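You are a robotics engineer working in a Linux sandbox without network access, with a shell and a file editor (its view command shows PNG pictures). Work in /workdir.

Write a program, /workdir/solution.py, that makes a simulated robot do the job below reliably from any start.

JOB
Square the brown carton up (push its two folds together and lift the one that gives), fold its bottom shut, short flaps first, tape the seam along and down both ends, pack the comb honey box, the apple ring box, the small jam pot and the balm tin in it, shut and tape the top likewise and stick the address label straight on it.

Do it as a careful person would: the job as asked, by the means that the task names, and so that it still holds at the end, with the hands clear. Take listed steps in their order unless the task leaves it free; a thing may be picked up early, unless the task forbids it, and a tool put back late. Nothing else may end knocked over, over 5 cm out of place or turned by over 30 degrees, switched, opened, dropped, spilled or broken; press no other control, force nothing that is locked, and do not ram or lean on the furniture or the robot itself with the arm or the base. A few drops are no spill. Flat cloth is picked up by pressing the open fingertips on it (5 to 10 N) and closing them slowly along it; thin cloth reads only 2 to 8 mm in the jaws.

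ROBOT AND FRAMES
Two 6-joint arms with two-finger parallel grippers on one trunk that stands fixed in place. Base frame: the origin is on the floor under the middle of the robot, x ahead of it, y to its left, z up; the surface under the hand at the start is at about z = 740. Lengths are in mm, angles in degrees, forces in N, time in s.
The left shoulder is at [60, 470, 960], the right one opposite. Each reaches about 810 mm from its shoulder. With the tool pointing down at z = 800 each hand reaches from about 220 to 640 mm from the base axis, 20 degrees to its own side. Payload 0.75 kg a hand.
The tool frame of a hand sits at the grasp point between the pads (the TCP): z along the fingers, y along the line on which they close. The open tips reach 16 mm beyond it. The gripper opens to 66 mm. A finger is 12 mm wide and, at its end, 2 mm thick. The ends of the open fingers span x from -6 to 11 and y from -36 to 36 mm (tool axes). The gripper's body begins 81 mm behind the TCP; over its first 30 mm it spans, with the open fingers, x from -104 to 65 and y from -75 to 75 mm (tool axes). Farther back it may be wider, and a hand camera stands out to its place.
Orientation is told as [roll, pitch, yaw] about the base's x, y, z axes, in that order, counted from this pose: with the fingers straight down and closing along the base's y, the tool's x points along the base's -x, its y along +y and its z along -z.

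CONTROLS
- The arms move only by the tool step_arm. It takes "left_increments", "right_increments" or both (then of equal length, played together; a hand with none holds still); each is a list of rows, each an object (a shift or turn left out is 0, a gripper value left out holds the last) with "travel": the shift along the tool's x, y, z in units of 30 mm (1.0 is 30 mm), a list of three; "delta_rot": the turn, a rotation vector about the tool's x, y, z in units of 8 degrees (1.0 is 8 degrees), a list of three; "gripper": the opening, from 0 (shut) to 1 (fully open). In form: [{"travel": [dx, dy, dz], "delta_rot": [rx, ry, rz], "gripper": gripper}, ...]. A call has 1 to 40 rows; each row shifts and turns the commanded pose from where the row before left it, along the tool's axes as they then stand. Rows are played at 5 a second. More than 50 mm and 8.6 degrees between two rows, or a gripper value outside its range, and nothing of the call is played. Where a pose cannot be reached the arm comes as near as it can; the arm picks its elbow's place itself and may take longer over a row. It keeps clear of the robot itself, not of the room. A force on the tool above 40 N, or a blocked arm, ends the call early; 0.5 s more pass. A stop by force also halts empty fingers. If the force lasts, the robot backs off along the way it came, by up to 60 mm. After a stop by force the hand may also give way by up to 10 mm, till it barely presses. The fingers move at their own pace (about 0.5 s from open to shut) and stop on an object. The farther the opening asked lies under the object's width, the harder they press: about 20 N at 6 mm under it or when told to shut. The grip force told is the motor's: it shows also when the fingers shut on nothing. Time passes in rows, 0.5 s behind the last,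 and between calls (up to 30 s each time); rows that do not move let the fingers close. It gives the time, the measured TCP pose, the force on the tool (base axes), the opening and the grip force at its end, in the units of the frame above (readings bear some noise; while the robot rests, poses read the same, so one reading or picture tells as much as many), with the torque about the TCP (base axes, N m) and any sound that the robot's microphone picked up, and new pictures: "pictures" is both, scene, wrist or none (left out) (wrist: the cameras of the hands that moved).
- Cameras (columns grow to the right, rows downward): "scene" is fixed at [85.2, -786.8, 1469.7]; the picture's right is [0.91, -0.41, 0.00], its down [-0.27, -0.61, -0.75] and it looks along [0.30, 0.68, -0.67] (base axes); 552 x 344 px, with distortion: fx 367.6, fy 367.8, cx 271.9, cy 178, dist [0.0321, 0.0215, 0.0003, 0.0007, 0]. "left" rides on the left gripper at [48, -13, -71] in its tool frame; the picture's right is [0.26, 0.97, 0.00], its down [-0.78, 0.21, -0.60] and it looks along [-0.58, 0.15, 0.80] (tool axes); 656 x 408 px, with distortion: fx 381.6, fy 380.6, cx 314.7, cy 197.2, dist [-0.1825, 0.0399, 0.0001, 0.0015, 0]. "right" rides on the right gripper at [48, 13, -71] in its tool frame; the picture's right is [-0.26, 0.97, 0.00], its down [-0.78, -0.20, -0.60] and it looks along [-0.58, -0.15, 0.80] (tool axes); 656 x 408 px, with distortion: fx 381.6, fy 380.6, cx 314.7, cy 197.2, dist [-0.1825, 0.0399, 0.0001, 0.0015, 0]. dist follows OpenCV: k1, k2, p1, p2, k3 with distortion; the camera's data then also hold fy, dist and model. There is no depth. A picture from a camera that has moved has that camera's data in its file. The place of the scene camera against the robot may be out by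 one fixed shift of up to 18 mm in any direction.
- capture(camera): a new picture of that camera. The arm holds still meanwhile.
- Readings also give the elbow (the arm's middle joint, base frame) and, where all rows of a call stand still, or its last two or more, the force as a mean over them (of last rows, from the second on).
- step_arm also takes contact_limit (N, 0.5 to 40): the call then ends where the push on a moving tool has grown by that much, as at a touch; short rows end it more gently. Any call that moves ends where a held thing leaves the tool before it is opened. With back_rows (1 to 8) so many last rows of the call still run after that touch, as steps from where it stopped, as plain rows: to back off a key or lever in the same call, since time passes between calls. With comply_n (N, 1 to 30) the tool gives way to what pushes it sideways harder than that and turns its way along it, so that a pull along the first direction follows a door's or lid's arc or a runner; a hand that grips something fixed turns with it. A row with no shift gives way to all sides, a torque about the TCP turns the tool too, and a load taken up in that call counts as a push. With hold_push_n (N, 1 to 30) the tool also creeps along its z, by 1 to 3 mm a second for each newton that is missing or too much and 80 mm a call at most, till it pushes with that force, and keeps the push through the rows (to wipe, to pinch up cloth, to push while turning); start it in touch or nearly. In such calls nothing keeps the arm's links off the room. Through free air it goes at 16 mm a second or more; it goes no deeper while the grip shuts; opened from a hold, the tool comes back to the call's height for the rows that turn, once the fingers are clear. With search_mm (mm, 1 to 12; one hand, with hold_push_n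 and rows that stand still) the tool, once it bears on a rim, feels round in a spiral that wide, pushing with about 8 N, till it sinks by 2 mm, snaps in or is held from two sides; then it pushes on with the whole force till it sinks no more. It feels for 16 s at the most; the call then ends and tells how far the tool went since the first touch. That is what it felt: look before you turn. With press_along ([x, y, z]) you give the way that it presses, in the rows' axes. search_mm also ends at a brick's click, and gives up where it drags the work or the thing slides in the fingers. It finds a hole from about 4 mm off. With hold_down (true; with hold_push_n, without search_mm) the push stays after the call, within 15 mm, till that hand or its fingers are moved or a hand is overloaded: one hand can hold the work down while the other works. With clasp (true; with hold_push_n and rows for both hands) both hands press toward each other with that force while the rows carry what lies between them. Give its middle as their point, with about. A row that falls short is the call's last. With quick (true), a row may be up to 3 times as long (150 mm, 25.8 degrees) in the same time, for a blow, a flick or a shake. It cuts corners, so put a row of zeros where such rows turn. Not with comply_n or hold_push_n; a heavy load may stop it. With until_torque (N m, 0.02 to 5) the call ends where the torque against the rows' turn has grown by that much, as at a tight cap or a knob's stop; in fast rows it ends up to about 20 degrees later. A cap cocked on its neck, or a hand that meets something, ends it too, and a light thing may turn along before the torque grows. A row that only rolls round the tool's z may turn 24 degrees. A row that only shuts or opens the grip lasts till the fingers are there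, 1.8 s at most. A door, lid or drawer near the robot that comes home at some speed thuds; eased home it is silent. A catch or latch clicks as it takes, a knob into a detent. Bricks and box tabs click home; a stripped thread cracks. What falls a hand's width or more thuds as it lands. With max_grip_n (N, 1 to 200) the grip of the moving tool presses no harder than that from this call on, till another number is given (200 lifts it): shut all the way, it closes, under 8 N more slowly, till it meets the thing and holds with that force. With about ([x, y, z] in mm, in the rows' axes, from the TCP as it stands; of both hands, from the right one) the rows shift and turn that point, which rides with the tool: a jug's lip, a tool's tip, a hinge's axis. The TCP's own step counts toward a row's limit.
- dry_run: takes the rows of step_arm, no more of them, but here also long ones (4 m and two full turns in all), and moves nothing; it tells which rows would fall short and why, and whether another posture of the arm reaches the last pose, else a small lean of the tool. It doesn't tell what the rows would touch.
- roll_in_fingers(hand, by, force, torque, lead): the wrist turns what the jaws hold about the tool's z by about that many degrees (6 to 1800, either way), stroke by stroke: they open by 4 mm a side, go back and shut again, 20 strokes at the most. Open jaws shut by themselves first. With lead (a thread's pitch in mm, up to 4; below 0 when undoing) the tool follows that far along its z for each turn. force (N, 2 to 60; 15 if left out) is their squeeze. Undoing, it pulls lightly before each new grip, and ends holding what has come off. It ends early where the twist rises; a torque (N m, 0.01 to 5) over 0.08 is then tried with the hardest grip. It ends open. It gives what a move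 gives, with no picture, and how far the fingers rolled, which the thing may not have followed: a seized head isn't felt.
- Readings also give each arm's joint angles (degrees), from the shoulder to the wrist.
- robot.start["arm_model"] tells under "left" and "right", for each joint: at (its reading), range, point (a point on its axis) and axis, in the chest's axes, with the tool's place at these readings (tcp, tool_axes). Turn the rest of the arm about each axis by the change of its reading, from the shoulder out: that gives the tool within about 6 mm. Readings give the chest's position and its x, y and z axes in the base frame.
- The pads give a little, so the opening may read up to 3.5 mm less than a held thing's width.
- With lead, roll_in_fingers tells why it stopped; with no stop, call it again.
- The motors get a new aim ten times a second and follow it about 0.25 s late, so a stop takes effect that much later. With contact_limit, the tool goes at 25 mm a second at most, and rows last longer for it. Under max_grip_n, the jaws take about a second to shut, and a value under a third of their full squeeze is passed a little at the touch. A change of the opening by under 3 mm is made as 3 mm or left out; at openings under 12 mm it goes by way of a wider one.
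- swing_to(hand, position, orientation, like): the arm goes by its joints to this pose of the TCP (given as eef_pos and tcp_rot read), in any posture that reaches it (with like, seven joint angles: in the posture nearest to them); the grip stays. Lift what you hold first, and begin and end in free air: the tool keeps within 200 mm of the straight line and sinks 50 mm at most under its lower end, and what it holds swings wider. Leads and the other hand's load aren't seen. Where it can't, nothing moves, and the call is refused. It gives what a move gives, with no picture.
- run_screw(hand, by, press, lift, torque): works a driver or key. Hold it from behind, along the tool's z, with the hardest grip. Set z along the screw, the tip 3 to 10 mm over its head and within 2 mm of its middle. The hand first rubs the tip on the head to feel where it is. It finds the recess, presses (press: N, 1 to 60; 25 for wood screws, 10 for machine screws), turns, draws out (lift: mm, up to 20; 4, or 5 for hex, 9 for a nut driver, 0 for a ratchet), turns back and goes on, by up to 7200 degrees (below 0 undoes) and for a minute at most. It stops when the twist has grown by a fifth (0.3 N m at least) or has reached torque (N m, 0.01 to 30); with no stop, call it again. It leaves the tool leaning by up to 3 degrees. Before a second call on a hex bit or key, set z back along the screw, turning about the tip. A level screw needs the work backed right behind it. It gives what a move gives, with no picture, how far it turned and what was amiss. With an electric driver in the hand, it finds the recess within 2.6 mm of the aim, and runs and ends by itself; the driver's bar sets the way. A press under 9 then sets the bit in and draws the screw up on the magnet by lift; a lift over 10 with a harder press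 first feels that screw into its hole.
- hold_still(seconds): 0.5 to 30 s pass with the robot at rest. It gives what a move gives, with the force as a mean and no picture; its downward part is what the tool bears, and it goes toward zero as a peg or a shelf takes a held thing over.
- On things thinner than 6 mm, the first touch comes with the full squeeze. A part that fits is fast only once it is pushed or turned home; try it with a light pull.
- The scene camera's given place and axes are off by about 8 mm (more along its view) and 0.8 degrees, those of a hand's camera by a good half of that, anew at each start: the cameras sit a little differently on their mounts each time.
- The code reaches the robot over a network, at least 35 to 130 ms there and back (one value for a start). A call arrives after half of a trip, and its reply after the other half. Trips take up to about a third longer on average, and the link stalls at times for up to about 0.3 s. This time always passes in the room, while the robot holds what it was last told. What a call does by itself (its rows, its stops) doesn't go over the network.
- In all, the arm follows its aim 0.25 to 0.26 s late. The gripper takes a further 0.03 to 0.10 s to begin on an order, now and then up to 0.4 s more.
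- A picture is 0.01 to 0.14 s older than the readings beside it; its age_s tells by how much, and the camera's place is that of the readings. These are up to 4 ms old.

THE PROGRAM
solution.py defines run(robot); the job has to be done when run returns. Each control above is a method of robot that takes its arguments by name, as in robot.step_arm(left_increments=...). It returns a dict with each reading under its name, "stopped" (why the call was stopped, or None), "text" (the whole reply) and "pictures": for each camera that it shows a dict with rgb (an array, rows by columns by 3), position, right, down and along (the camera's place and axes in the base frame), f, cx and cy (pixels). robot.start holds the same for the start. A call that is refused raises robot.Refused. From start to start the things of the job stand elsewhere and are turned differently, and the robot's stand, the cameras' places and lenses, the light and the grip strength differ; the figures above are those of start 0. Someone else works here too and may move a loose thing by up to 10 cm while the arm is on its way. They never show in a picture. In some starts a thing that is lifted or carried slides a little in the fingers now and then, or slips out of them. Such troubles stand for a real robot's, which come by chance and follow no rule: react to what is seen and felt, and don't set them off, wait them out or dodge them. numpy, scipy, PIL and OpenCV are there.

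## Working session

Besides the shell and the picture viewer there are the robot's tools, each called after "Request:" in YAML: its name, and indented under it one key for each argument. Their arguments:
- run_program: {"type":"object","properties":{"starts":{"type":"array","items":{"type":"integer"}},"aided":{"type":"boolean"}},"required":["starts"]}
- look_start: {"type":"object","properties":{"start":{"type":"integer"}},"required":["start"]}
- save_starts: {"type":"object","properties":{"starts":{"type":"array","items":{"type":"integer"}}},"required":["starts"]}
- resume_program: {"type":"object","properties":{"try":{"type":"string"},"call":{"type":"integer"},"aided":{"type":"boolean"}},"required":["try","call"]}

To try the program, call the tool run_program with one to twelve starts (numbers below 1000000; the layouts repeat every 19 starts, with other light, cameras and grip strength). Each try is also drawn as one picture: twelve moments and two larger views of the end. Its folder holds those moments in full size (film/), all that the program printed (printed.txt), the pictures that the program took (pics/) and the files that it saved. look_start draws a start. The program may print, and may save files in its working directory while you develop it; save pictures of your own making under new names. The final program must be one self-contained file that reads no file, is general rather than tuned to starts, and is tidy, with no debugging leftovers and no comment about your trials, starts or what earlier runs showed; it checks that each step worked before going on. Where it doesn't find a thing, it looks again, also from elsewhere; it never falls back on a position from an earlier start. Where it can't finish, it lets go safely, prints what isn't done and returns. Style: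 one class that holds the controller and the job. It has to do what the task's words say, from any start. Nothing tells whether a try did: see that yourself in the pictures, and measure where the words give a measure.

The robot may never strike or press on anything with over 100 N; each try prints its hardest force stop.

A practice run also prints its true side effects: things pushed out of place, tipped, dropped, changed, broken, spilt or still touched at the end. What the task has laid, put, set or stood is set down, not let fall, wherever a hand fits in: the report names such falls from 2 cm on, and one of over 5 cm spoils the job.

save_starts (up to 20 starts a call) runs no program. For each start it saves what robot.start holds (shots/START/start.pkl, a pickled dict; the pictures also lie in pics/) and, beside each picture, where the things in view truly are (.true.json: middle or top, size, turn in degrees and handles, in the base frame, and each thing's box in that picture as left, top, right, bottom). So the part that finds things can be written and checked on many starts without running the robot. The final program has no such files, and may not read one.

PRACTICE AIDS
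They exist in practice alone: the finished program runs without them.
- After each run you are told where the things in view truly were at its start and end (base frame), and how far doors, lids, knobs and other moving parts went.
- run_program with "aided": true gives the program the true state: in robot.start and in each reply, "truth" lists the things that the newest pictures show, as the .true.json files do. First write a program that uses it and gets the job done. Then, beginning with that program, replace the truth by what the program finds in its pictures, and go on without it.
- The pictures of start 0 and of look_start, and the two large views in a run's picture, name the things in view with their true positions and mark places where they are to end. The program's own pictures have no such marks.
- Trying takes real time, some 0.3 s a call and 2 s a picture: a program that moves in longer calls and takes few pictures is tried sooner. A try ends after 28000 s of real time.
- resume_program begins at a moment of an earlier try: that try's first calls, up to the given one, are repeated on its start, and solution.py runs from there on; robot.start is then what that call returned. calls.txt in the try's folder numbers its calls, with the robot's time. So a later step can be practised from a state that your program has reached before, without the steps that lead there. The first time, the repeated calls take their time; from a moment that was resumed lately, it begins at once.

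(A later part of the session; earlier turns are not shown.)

View /workdir/v/m.png

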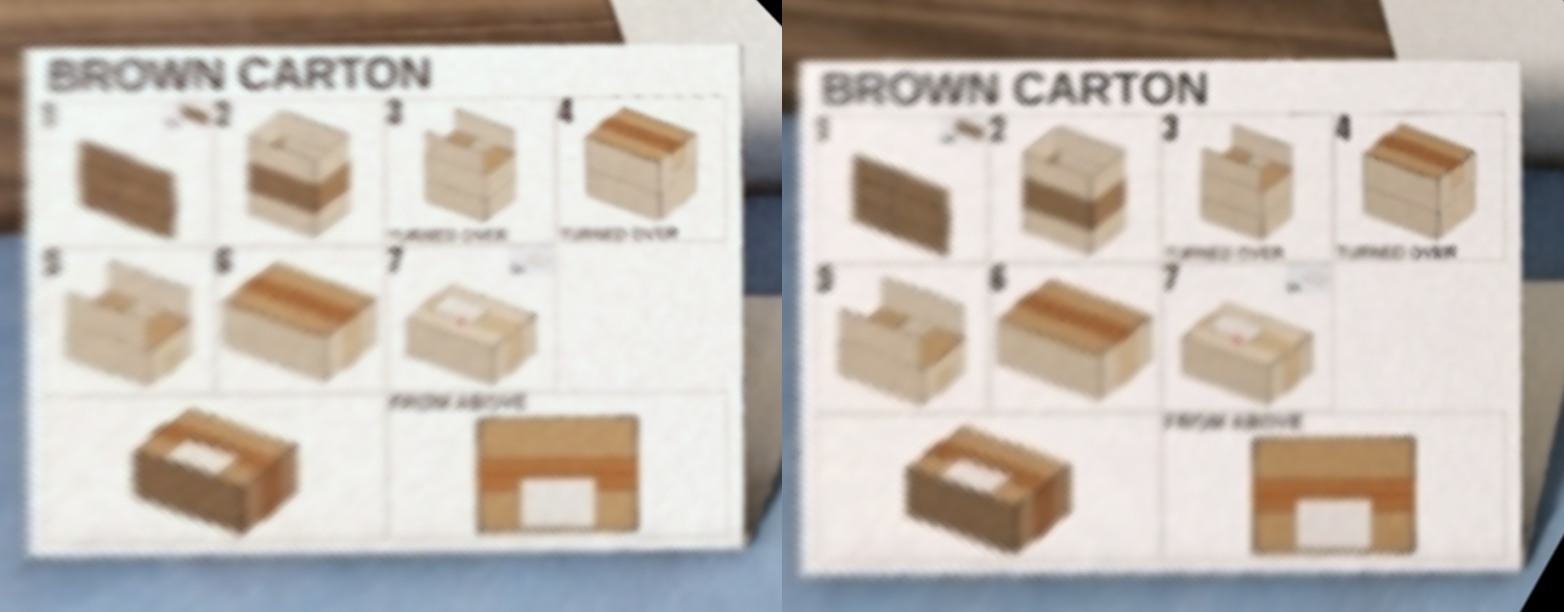

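View /workdir/v/n.png

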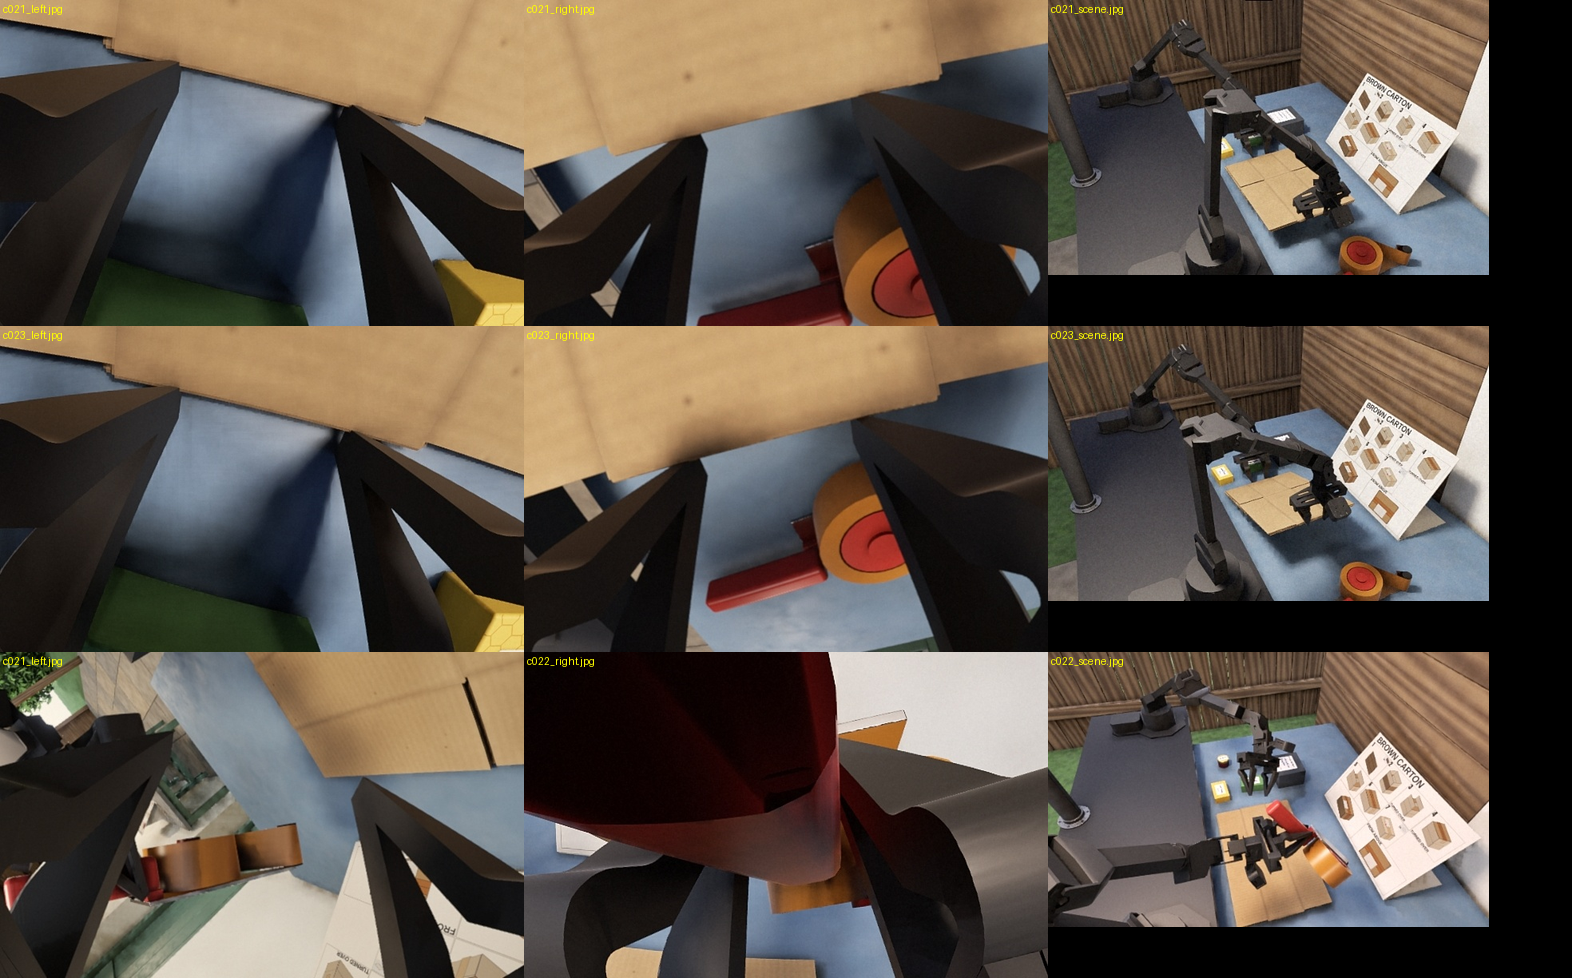

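```bash
cd /workdir; ls; ls src dev runs; wc -l src/* dev/*.py; cat src/a_head.py src/b_motion.py
```

```text
dev
pics
runs
shots
solution.py
src
start0
v
dev:
ba.pkl
base.py
cam.py
core.py
devkit.py
e1.py
e2.py
e3.py
e4.py
e5.py
e6.py
edge.py
fingers.pkl
fit1.py
lib.py
mk.py
mont.py
pnp.pkl
probe1.py
t1.py
t10.py
t11.py
t12.py
t13.py
t2.py
t3.py
t4.py
t5.py
t6.py
t7.py
t8.py
t9.py
views.py

runs:
002_start15
003_start5
004_start5
005_start24
005_start43
005_start5
006_start24
006_start43
006_start5
007_start24
007_start43
007_start5
008_start24
008_start43
008_start5
008_start9
009_start0
009_start1
009_start2
009_start3
009_start4
009_start5
009_start6
009_start7
009_start8
009_start9
010_start24
010_start43
010_start5

src:
a_head.py
b_motion.py
c_camera.py
d_fit.py
e_survey.py
z_tail.py
   112 src/a_head.py
   139 src/b_motion.py
    98 src/c_camera.py
   193 src/d_fit.py
    11 src/e_survey.py
     0 src/z_tail.py
   175 dev/base.py
    34 dev/cam.py
   553 dev/core.py
    71 dev/devkit.py
    22 dev/e1.py
    29 dev/e2.py
    36 dev/e3.py
    21 dev/e4.py
    13 dev/e5.py
    27 dev/e6.py
    71 dev/edge.py
    35 dev/fit1.py
    32 dev/lib.py
    13 dev/mk.py
    13 dev/mont.py
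    44 dev/probe1.py
    12 dev/t1.py
    19 dev/t10.py
    30 dev/t11.py
    27 dev/t12.py
     9 dev/t13.py
    24 dev/t2.py
    24 dev/t3.py
    12 dev/t4.py
     7 dev/t5.py
    19 dev/t6.py
     8 dev/t7.py
    12 dev/t8.py
    16 dev/t9.py
    50 dev/views.py
  2011 total
"""Square a carton up, tape its bottom, pack it, tape its top and label it.

Lengths are in mm and angles in degrees. Poses are true poses in the base frame: the errors of the joint
readings and of the camera mounts are measured on the flat carton first and taken out from then on.
"""
from types import SimpleNamespace

import cv2
import numpy as np
from scipy.spatial.transform import Rotation

HANDS = ('left', 'right')
X, Y, Z = np.eye(3)
TABLE = 740.
OPEN = 66.
LENGTH, WIDTH, FLAP, CARD = 240., 170., 85., 3.6
JOINT_RANGE = np.array([[-175, 175], [-104, 70], [2, 178], [-175, 175], [-105, 126], [-175, 175]])
SURVEY = {
    'left': [(39, 21, 55, 11, 113, 28), (40, 10, 89, 18, 94, 23), (23, 47, 66, 79, 89, 50), (35, -7, 129, 95, 52, 33),
             (71, 18, 94, -15, 22, 146), (69, 22, 78, -18, 66, -21), (48, 15, 94, 5, 30, -105), (29, 33, 78, 45, 59, -151)],
    'right': [(24, 7, 76, 13, 113, 12), (-5, 3, 92, -11, 105, -19), (-50, 8, 128, 55, 96, 49), (13, 24, 88, 33, 80, 124),
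              (40, -3, 106, 2, 91, 9), (-2, 26, 86, 25, 103, -68), (27, 2, 111, 5, 55, -143), (-42, -12, 138, 32, 73, -136)]}
TOOL_DOWN = np.diag([-1., 1., -1.])
TOOL_IN_WRIST = np.array([[0, 0, 1.], [0, 1, 0], [-1, 0, 0]])


def vec(*values):
    return np.array(values, float)


def unit(v):
    return np.asarray(v, float) / np.linalg.norm(v)


def turn(axis, degrees):
    """Rotation matrix about a unit axis."""
    return cv2.Rodrigues(np.asarray(axis, float) * np.radians(degrees))[0]


def turn_vector(rotation):
    return np.degrees(Rotation.from_matrix(rotation).as_rotvec())


def frame(z, x=None, y=None):
    """Axes with the given z and an x or y as near to the given one as can be."""
    z = unit(z)
    y = unit(np.cross(z, np.cross(y, z) if x is None else x))
    return np.column_stack([np.cross(y, z), y, z])


def wrap(degrees, period=360.):
    return (degrees + period / 2) % period - period / 2


def shoulder(hand):
    return vec(60, 470 if hand == 'left' else -470, 960)


def forward(hand, q):
    """Tool position and axes for six joint angles."""
    side = -1 if hand == 'left' else 1
    upper = turn(Z, side * q[0]) @ turn(Y, q[1])
    lower = upper @ turn(Y, q[2] - 90)
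    wrist = lower @ turn(X, side * q[3]) @ turn(Y, q[4]) @ turn(X, side * q[5])
    return shoulder(hand) + upper @ vec(59.5, 0, 300) + 300 * lower[:, 0] + 200 * wrist[:, 0], wrist @ TOOL_IN_WRIST


def inverse(hand, position, axes, like=None):
    """Joint angles for a tool pose, in the posture nearest to like; None beyond reach."""
    side = -1 if hand == 'left' else 1
    wrist = position - 200 * axes[:, 2] - shoulder(hand)
    out, span, upper = np.hypot(*wrist[:2]), np.linalg.norm(wrist), np.hypot(59.5, 300)
    if span > upper + 299:
        return None
    heading = np.degrees(np.arctan2(wrist[1], wrist[0]))
    lean = np.arctan2(out, wrist[2]) - np.arccos((upper ** 2 + span ** 2 - 300 ** 2) / (2 * upper * span))
    dip = np.degrees(np.arctan2(upper * np.cos(lean) - wrist[2], out - upper * np.sin(lean)))
    lift = np.degrees(lean - np.arctan2(59.5, 300))
    m = (turn(Z, heading) @ turn(Y, dip)).T @ axes @ TOOL_IN_WRIST.T
    roll, bend, spin = np.degrees([np.arctan2(m[1, 0], -m[2, 0]), np.arccos(np.clip(m[0, 0], -1, 1)),
                                   np.arctan2(m[0, 1], m[0, 2])])
    arm = side * heading, lift, dip + 90 - lift
    postures = [vec(*arm, side * roll, bend, side * spin),
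                vec(*arm, wrap(side * roll + 180), -bend, wrap(side * spin + 180))]
    return postures[0] if like is None else min(postures, key=lambda q: np.abs(q - like).sum())


def joint_margin(q):
    return -np.inf if q is None else np.minimum(q - JOINT_RANGE[:, 0], JOINT_RANGE[:, 1] - q).min()


def block(xs, ys, zs):
    """The corners of a box."""
    return np.array([(x, y, z) for x in xs for y in ys for z in zs], float)


class CartonJob:
    """The controller of both arms and the job that they do."""

    def __init__(self, robot):
        self.robot = robot
        self.reading = dict(robot.start)
        self.offset = {hand: np.zeros(6) for hand in HANDS}
        self.mount_error = {name: np.zeros(6) for name in HANDS + ('scene',)}
        self.balance = {name: np.ones(3) for name in self.mount_error}
        self.mount = {}
        self.aim, self.goal, self.drift, self.trim = {}, {}, {}, {}
        for hand in HANDS:
            self.restart_aim(hand)
            position, axes = self.read_pose(hand)
            picture = robot.start['pictures'][hand]
            self.mount[hand] = axes.T @ (picture['position'] - position), axes.T @ self.picture_axes(picture)

    # ---------------------------------------------------------------- moving the arms

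    def read_pose(self, hand):
        axes = Rotation.from_euler('xyz', self.reading[hand + '_tcp_rot'], degrees=True).as_matrix() @ TOOL_DOWN
        return vec(*self.reading[hand + '_eef_pos']), axes

    def read_joints(self, hand):
        rounded = vec(*self.reading[hand + '_joint angles'])[[0, 1, 3, 4, 5, 6]]
        fine = inverse(hand, *self.read_pose(hand), rounded)
        return rounded if fine is None or np.abs(fine - rounded).max() > .2 else (fine + rounded) / 2

    def pose(self, hand):
        """Where the tool truly is."""
        return forward(hand, self.read_joints(hand) + self.offset[hand])

    def goal_pose(self, hand):
        return forward(hand, self.goal[hand] + self.offset[hand])

    def force(self, hand):
        return vec(*self.reading[hand + '_ft_force'])

    def opening(self, hand):
        return self.reading[hand + '_grip_width']

    def restart_aim(self, hand):
        """The robot's commanded pose is the measured one, as it is after a stop."""
        self.aim[hand] = self.read_pose(hand)
        self.goal[hand] = self.read_joints(hand)
        self.drift[hand] = np.zeros(6)
        self.trim[hand] = np.zeros(6)

    def anchor(self, hand):
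        """Tell the arm an absolute pose, so that its commanded pose is known."""
        self.restart_aim(hand)
        self.reading.update(self.robot.swing_to(hand=hand, position=self.reading[hand + '_eef_pos'],
                                                orientation=self.reading[hand + '_tcp_rot']))

    @staticmethod
    def lead(hand, q, drift):
        """How far the command has to be ahead of the joints to make up for their sag and friction."""
        position, axes = forward(hand, q)
        reach = np.hypot(*(position - 130 * axes[:, 2] - shoulder(hand))[:2])
        return vec(.17, .2 + .0019 * reach, .42, .28, .26, .25) * drift - vec(0, .0026 * reach, .55, -.1, -.1, 0)

    def play(self, tracks, pictures='none', **options):
        """Play rows of (joint goal, opening) for one or both hands, leading sag and friction. True if not stopped."""
        aims = {hand: [] for hand in tracks}
        for hand, track in tracks.items():
            goal, drift, trim = self.goal[hand], self.drift[hand], self.trim[hand]
            for q, opening in track:
                drift = np.clip(drift + (q - goal) / .25, -1, 1)
                trim = trim * np.exp(-np.abs(q - goal).max() / 25)
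                goal = q
                aims[hand].append((*forward(hand, q + trim + self.lead(hand, q, drift)), opening, (goal, drift, trim)))
        rows = []
        last = {hand: self.aim[hand] for hand in tracks}
        for step in zip(*aims.values()):
            step = dict(zip(aims, step))
            shift = {hand: step[hand][0] - last[hand][0] for hand in step}
            swing = {hand: turn_vector(last[hand][1].T @ step[hand][1]) for hand in step}
            parts = int(max(max(np.linalg.norm(shift[hand]) / 49, np.linalg.norm(swing[hand]) / 8.5) for hand in step)) + 1
            for _ in range(parts):
                rows.append({})
                for hand, (_, _, opening, state) in step.items():
                    position, axes = last[hand]
                    row = {'travel': (axes.T @ shift[hand] / parts / 30).tolist(), 'delta_rot': (swing[hand] / parts / 8).tolist()}
                    if opening is not None:
                        row['gripper'] = float(opening / OPEN)
                    last[hand] = position + shift[hand] / parts, axes @ turn(swing[hand], 1 / parts)
                    rows[-1][hand] = row, last[hand], state
        for first in range(0, len(rows), 40):
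            batch = rows[first:first + 40]
            increments = {hand + '_increments': [row[hand][0] for row in batch] for hand in tracks}
            self.reading.update(self.robot.step_arm(pictures=pictures if first + 40 >= len(rows) else 'none',
                                                    **increments, **options))
            for hand in tracks:
                _, self.aim[hand], (self.goal[hand], self.drift[hand], self.trim[hand]) = batch[-1][hand]
                if self.reading['stopped']:
                    self.restart_aim(hand)
            if self.reading['stopped']:
                return False
        return True

    def move(self, left=None, right=None, speed=150., spin=36., rest=0, **options):
        """Move in straight lines through waypoints (position, axes[, opening]); both hands keep in step."""
        ways = {hand: way if isinstance(way, list) else [way] for hand, way in zip(HANDS, (left, right)) if way is not None}
        tracks = {hand: [] for hand in ways}
        here = {hand: self.goal_pose(hand) for hand in ways}
        for index in range(max(map(len, ways.values()))):
            legs = {}
            for hand, way in ways.items():
                position, axes, opening = (*way[min(index, len(way) - 1)], None)[:3]
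                position = here[hand][0] if position is None else position
                axes = here[hand][1] if axes is None else axes
                legs[hand] = position - here[hand][0], turn_vector(here[hand][1].T @ axes), opening
            count = int(5 * max(max(np.linalg.norm(shift) / speed, np.linalg.norm(swing) / spin)
                                for shift, swing, _ in legs.values()) - 1e-6) + 1
            for hand, (shift, swing, opening) in legs.items():
                position, axes = here[hand]
                for share in np.arange(1, count + 1) / count:
                    here[hand] = position + share * shift, axes @ turn(swing, share)
                    before = (tracks[hand][-1][0] if tracks[hand] else self.goal[hand]) + self.offset[hand]
                    q = inverse(hand, *here[hand], before)
                    if joint_margin(q) < 0 or np.abs(q - before).max() > 70:
                        raise RuntimeError(f'the {hand} arm cannot reach {here[hand][0].round()}')
                    tracks[hand].append((q - self.offset[hand], opening))
        return self.play({hand: track + track[-1:] * rest for hand, track in tracks.items()}, **options)

    def move_joints(self, left=None, right=None, opening=None, rest=0, speed=220., **options):
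        """Move by the joints through lists of true joint angles."""
        ways = {hand: np.atleast_2d(way) - self.offset[hand] for hand, way in zip(HANDS, (left, right)) if way is not None}
        tracks = {hand: [] for hand in ways}
        here = {hand: self.goal[hand] for hand in ways}
        for index in range(max(map(len, ways.values()))):
            legs = {hand: way[min(index, len(way) - 1)] - here[hand] for hand, way in ways.items()}
            count = 1
            for hand, leg in legs.items():
                poses = [forward(hand, here[hand] + leg * share) for share in np.linspace(0, 1, 11)]
                for (p0, r0), (p1, r1) in zip(poses, poses[1:]):
                    count = max(count, int(50 * np.linalg.norm(p1 - p0) / speed) + 1,
                                int(50 * np.linalg.norm(turn_vector(r0.T @ r1)) / 40) + 1, int(np.abs(leg).max() / 14) + 1)
            for hand, leg in legs.items():
                tracks[hand] += [(here[hand] + leg * share, opening) for share in np.arange(1, count + 1) / count]
                here[hand] = here[hand] + leg
        return self.play({hand: track + track[-1:] * rest for hand, track in tracks.items()}, **options)

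    def settle(self, *hands, tolerance=1.5):
        """Trim the commands till the tools rest within tolerance of their goals."""
        for _ in range(3):
            off = [hand for hand in hands if np.linalg.norm(self.pose(hand)[0] - self.goal_pose(hand)[0]) > tolerance]
            if not off:
                return
            for hand in off:
                error = self.goal[hand] - self.read_joints(hand)
                error[np.abs(error) < vec(.06, .06, .08, .2, .2, .4)] = 0
                self.drift[hand] = np.where(error * self.drift[hand] < 0, self.drift[hand] + 1.2 * np.sign(error), self.drift[hand])
                self.trim[hand] = self.trim[hand] + .9 * error
            self.play({hand: [(self.goal[hand], None)] * 2 for hand in off})
```

```bash
cd /workdir; cat dev/devkit.py dev/mk.py dev/lib.py dev/e6.py
```

```text
import pickle, base64, os, time, traceback
np.set_printoptions(precision=1, suppress=True, linewidth=220)
def print(*a):
    with open('out.txt', 'a') as f: f.write(' '.join(str(x) for x in a) + '\n')
def startno(): return int(os.getcwd().split('start')[-1].split('_')[0].split('/')[0])
def RPY(*a): return Rotation.from_euler('xyz', a, degrees=True).as_matrix() @ TOOL_DOWN
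class Proxy:
    def __init__(s, robot): s.r = robot; s.start = robot.start; s.Refused = robot.Refused; s.n = 0; s.log = []; s.T = {}; s.note(robot.start, 'start', {}, 0); s.job = None
    def note(s, rep, name, kw, inc=1):
        s.n += inc
        for t in rep.get('truth') or []: s.T[t['name'].replace('brown carton ', '')] = t
        s.log.append(dict(n=s.n, call=name, kw={k: (len(v) if k.endswith('ments') else v) for k, v in kw.items()}, rep={k: v for k, v in rep.items() if k not in ('pictures', 'truth', 'arm_model')}, T=dict(s.T)))
        for c, p in (rep.get('pictures') or {}).items(): cv2.imwrite(f'c{s.n:03d}_{c}.jpg', p['rgb'][..., ::-1], [1, 95])
        return rep
    def __getattr__(s, name): return lambda **kw: s.note(getattr(s.r, name)(**kw), name, kw)
class Dev(CartonJob):
    show = ''
    def __init__(s, robot):
        super().__init__(Proxy(robot)); s.shots = []; s.marks = {}
        if STATE:
            st = pickle.loads(base64.b64decode(STATE)); s.robot.n = st.pop('_n'); s.robot.T = {**st.pop('_T'), **s.robot.T}; s.__dict__.update(st)
            s.reading.update(robot.start)
    @property
    def T(s): return s.robot.T
    def mark(s, name):
        st = {k: v for k, v in s.__dict__.items() if k not in ('robot', 'shots', 'marks', 'reading')}
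        st['reading'] = {k: v for k, v in s.reading.items() if k not in ('pictures', 'truth', 'arm_model', 'text')}
        s.marks[name] = pickle.dumps({**st, '_n': s.robot.n, '_T': s.T}); print(f'== mark {name} at call {s.robot.n}')
    def develop(s, *a):
        s.shots.append(dict(args=a, n=s.robot.n, T=dict(s.T))); return super().develop(*a)
    def status(s):
        T = s.T; o = ''
        if 'C' in s.show and 'brown carton' in T: t = T['brown carton']; o += f"C{t['centre']} y{t['yaw']} t{t['tilt']} W{T.get('left wall', {}).get('now')} "
        if 'G' in s.show and 'red tape gun' in T: t = T['red tape gun']; o += f"G{t['centre']} y{t['yaw']} t{t['tilt']} h{t['handles'][0]} "
        for e in ('bottom', 'top'):
            if e[0] in s.show: o += e[0] + '[' + ' '.join(f"{w[0]}{T[f'{w} {e} flap']['now']:.0f}" for w in ('left', 'right', 'front', 'back') if f'{w} {e} flap' in T) + '] '
        return o
    def play(s, tracks, **kw):
        ok = super().play(tracks, **kw); L = s.reading; o = f"#{s.robot.n} {L['clock']:.0f}s "
        s.robot.log[-1].update(aim=dict(s.aim), goal=dict(s.goal), drift=dict(s.drift), trim=dict(s.trim), offset=dict(s.offset), tracks={h: np.array([t[0] for t in tr]) for h, tr in tracks.items()})
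        for h in tracks:
            p = s.pose(h)[0]; o += f"{h[0].upper()}{p.round().astype(int)} e{(p - s.goal_pose(h)[0]).round().astype(int)} F{s.force(h).round().astype(int)} g{s.opening(h):.0f} "
        o = ' '.join((o + s.status()).replace('.0,', ',').replace('.0]', ']').replace('.0 ', ' ').split()).replace('[ ', '[')
        extra = [l for l in L['text'].split('\n') if any(w in l for w in ('short', 'sound', 'clear of', 'slid', 'left the'))]
        print(o + (f" STOP {L['stopped'][:110]}" if L['stopped'] else '') + (' ' + ' '.join(extra)[:160] if extra else '')); return ok
    def begin(s):
        for h in HANDS: s.anchor(h)
        c = s.flat = s.calibrate(s.survey()); t = s.T['brown carton']; s.gyaw = c[2] - t['yaw']
        s.gauge = vec(*c[:2], 0) - turn(Z, s.gyaw) @ vec(*t['centre'][:2], 0); print('flat', c, s.quality); s.mark('seen')
    def true(s, p): return turn(Z, s.gyaw) @ vec(*p) + s.gauge
    def tpose(s, name): t = s.T[name]; return s.true(t['centre']), turn(Z, t['yaw'] + s.gyaw)
    def go(s, left=None, right=None, **kw):
        s.move_joints(*[None if t is None else [inverse(h, *w[:2]) for w in (t if isinstance(t, list) else [t])] for h, t in zip(HANDS, (left, right))], **kw)
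    def view(s, h, eye, target, up=None, off=10):
        best = None; d = unit(vec(*target) - eye)
        for a in range(0, 360, 10):
            R = frame(d, y=vec(.01, .02, 1)) @ turn(Z, a) @ turn(X, -off) @ s.mount[h][1].T; q = inverse(h, eye - R @ s.mount[h][0], R)
            if joint_margin(q) > 6:
                c = np.abs(q - s.goal[h])[3:].sum() + 4 * max(0, 900 - min(x[:, 2].min() for x in s.hand_solids(h, q, 66)))
                if best is None or c < best[0]: best = c, q
        if best is None: return print('no view')
        s.move_joints(**{h: best[1]}, opening=OPEN); return s.look(h)[0]
    def dump(s):
        pickle.dump(dict(log=s.robot.log, marks=s.marks, shots=s.shots, mount=s.mount, balance=s.balance, offset=s.offset, mount_error=s.mount_error), open('log.pkl', 'wb'))
STATE = None
def run(robot):
    s = Dev(robot)
    try: exp(s)
    except Exception: print(traceback.format_exc()[-1200:])
    finally: s.dump()
import sys, pickle, base64, glob
core = ''.join(open(f).read() for f in sorted(glob.glob('/workdir/src/*.py')))
open('/workdir/dev/core.py', 'w').write(core)
if len(sys.argv) == 1: sys.exit()
if sys.argv[1] == 'final':
    open('/workdir/solution.py', 'w').write(core); sys.exit()
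src = core + open('/workdir/dev/devkit.py').read() + '\n' + ''.join(open(f).read() for f in sys.argv[1].split(','))
if len(sys.argv) > 2:
    d = glob.glob(f'/workdir/runs/{sys.argv[2]}*')[0]; m = pickle.load(open(d + '/log.pkl', 'rb'))['marks'][sys.argv[3]]
    print(d, 'call', pickle.loads(m)['_n'])
    src += '\nSTATE = %r\n' % base64.b64encode(m).decode()
compile(src, 's', 'exec')
open('/workdir/solution.py', 'w').write(src)
from core import *
import pickle, glob, sys, time
np.set_printoptions(precision=1, suppress=True, linewidth=220)
def rundir(r): return sorted(glob.glob(f'/workdir/runs/{r}'))[-1]
def load(r): return pickle.load(open(rundir(r) + '/log.pkl', 'rb'))
def RPY(*a): return Rotation.from_euler('xyz', a, degrees=True).as_matrix() @ TOOL_DOWN
def offline(r, mark=None, calibrated=True, ns=None):
    D = load(r); s = CartonJob.__new__(CartonJob); s.mount = D['mount']; s.balance = D.get('balance') or {h: np.ones(3) for h in HANDS + ('scene',)}
    if mark: s.__dict__.update(pickle.loads(D['marks'][mark]))
    s.offset = D['offset'] if calibrated else {h: np.zeros(6) for h in HANDS}
    s.mount_error = D['mount_error'] if calibrated else {h: np.zeros(6) for h in HANDS + ('scene',)}
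    shots = []
    for x in D['shots']:
        if ns is not None and x['n'] not in ns: continue
        if 'args' not in x:
            x['args'] = (x['name'], dict(rgb=x['rgb'], f=x['focal'][0], fy=x['focal'][1], cx=x['middle'][0], cy=x['middle'][1], dist=x['dist'], position=x['given'][0], right=x['given'][1][:, 0], down=x['given'][1][:, 1], along=x['given'][1][:, 2]), x['joints'], x['openings'])
        sh = s.develop(*x['args']); sh.n = x['n']; sh.T = x['T']; shots.append(sh)
    return s, shots, D
def save(im, f='m'): cv2.imwrite(f'/workdir/v/{f}.png', np.clip(im, 0, 255).astype(np.uint8)[..., ::-1] if im.ndim == 3 else np.clip(im, 0, 255).astype(np.uint8))
def tile(ims, cols, scale=1.):
    ims = [cv2.resize(i, None, fx=scale, fy=scale, interpolation=cv2.INTER_AREA if scale < 1 else cv2.INTER_CUBIC) for i in ims]
    H = max(i.shape[0] for i in ims); W = max(i.shape[1] for i in ims); o = np.zeros((H * -(-len(ims) // cols), W * cols, 3), np.uint8)
    for j, i in enumerate(ims): o[j // cols * H:j // cols * H + i.shape[0], j % cols * W:j % cols * W + i.shape[1]] = i if i.ndim == 3 else i[..., None]
    return o
def rq(rep, h):
    r = vec(*rep[h + '_joint angles'])[[0, 1, 3, 4, 5, 6]]; return inverse(h, vec(*rep[h + '_eef_pos']), RPY(*rep[h + '_tcp_rot']), r)
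def draw(s, sh, solids, col=(255, 0, 255)):
    im = sh.rgb.clip(0, 255).astype(np.uint8).copy()
    if hasattr(sh, 'seen'): im[~sh.seen] //= 2
    for so in solids:
        cs, _ = cv2.findContours(s.outline(sh, [so]), cv2.RETR_EXTERNAL, cv2.CHAIN_APPROX_SIMPLE); cv2.drawContours(im, cs, -1, col, 1)
    cv2.putText(im, f'{sh.n} {sh.name}', (5, 20), 0, .7, (255, 255, 0), 2); return im
def square(s, pre):
    s.show = 'C'; c = vec(*s.flat[:2], TABLE); u, v, _ = turn(Z, s.flat[2]).T
    def L(uu, z, lean=22):
        R = frame(-Z * np.cos(np.radians(lean)) + u * np.sin(np.radians(lean)), x=u); return c + u * uu + Z * z - R @ vec(7, 0, 17), R, 50
    def R_(uu, z, lean):
        R = frame(-Z * np.cos(np.radians(lean)) - u * np.sin(np.radians(lean)), x=-u); return c + u * uu + Z * z - R @ vec(7, 0, 17), R, 50
    s.go(L(-128, 150), R_(300, 150, 15), opening=50)
    s.move(L(-128, 25), R_(300, 25, 15)); s.settle(*HANDS)
    s.move(L(-128, 0), R_(300, 2, 15), speed=40)
    s.move(L(-120, 0), R_(290, 2, 15), speed=30)
    s.move(L(-120 + pre / 2, 0), R_(290 - pre / 2, 2, 15), speed=30, pictures='both')
    for a0 in (8, 16, 30, 45, 60, 75, 90, 100):
        a = np.radians(a0); k = max(0, 1 - a0 / 40)
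        s.move(L(-120 + pre / 2 * k + 2, 0), R_(120 + 170 * np.cos(a) + 3.6 * np.sin(a) - pre / 2 * k, 170 * np.sin(a) - 10, 15 - a0 / 6), speed=60, pictures='both' if a0 in (30, 60, 100) else 'none')
    s.move(L(-150, 40), R_(200, 220, 0), speed=60); s.robot.hold_still(seconds=3); s.move(L(-200, 200), R_(250, 250, 0), pictures='both'); s.mark('sq')
def gun(s):
    s.show = 'G'; p, G = s.tpose('red tape gun'); R = frame(-Z, x=-G[:, 0]); g = p + G @ vec(-40, -17, 0); g[2] = 765
    s.go(None, (g + Z * 130, R), opening=50); s.move(None, (g + Z * 55, R)); s.settle('right'); s.move(None, (g, R), speed=60); s.settle('right')
    s.move(None, (g, R, 0), rest=4); tp, tR = s.pose('right'); p, G = s.tpose('red tape gun'); Gt = tR.T @ G; rt = tR.T @ (p + G @ vec(141.5, -50.5, 0) - tp)
    s.move(None, (g + Z * 40, R), speed=40); s.move(None, (g + Z * 90, R), speed=60, pictures='both')
    def at(roller, th, t=Y):
        th = np.radians(th); back = Z * np.cos(th) + t * np.sin(th); Gw = frame(np.cross(Z, t), x=-back); R = Gw @ Gt.T; return roller - R @ rt, R
    s.move(None, (g + Z * 220, R)); s.go(None, at(vec(400, -400, 860), 20)); s.view('left', vec(330, -80, 1000), (400, -400, 850)); s.look('right', 'scene'); s.mark('gun')
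def exp(s):
    s.begin(); k = startno()
    if k == 43: gun(s)
    else: square(s, 14 if k == 5 else 30)
```

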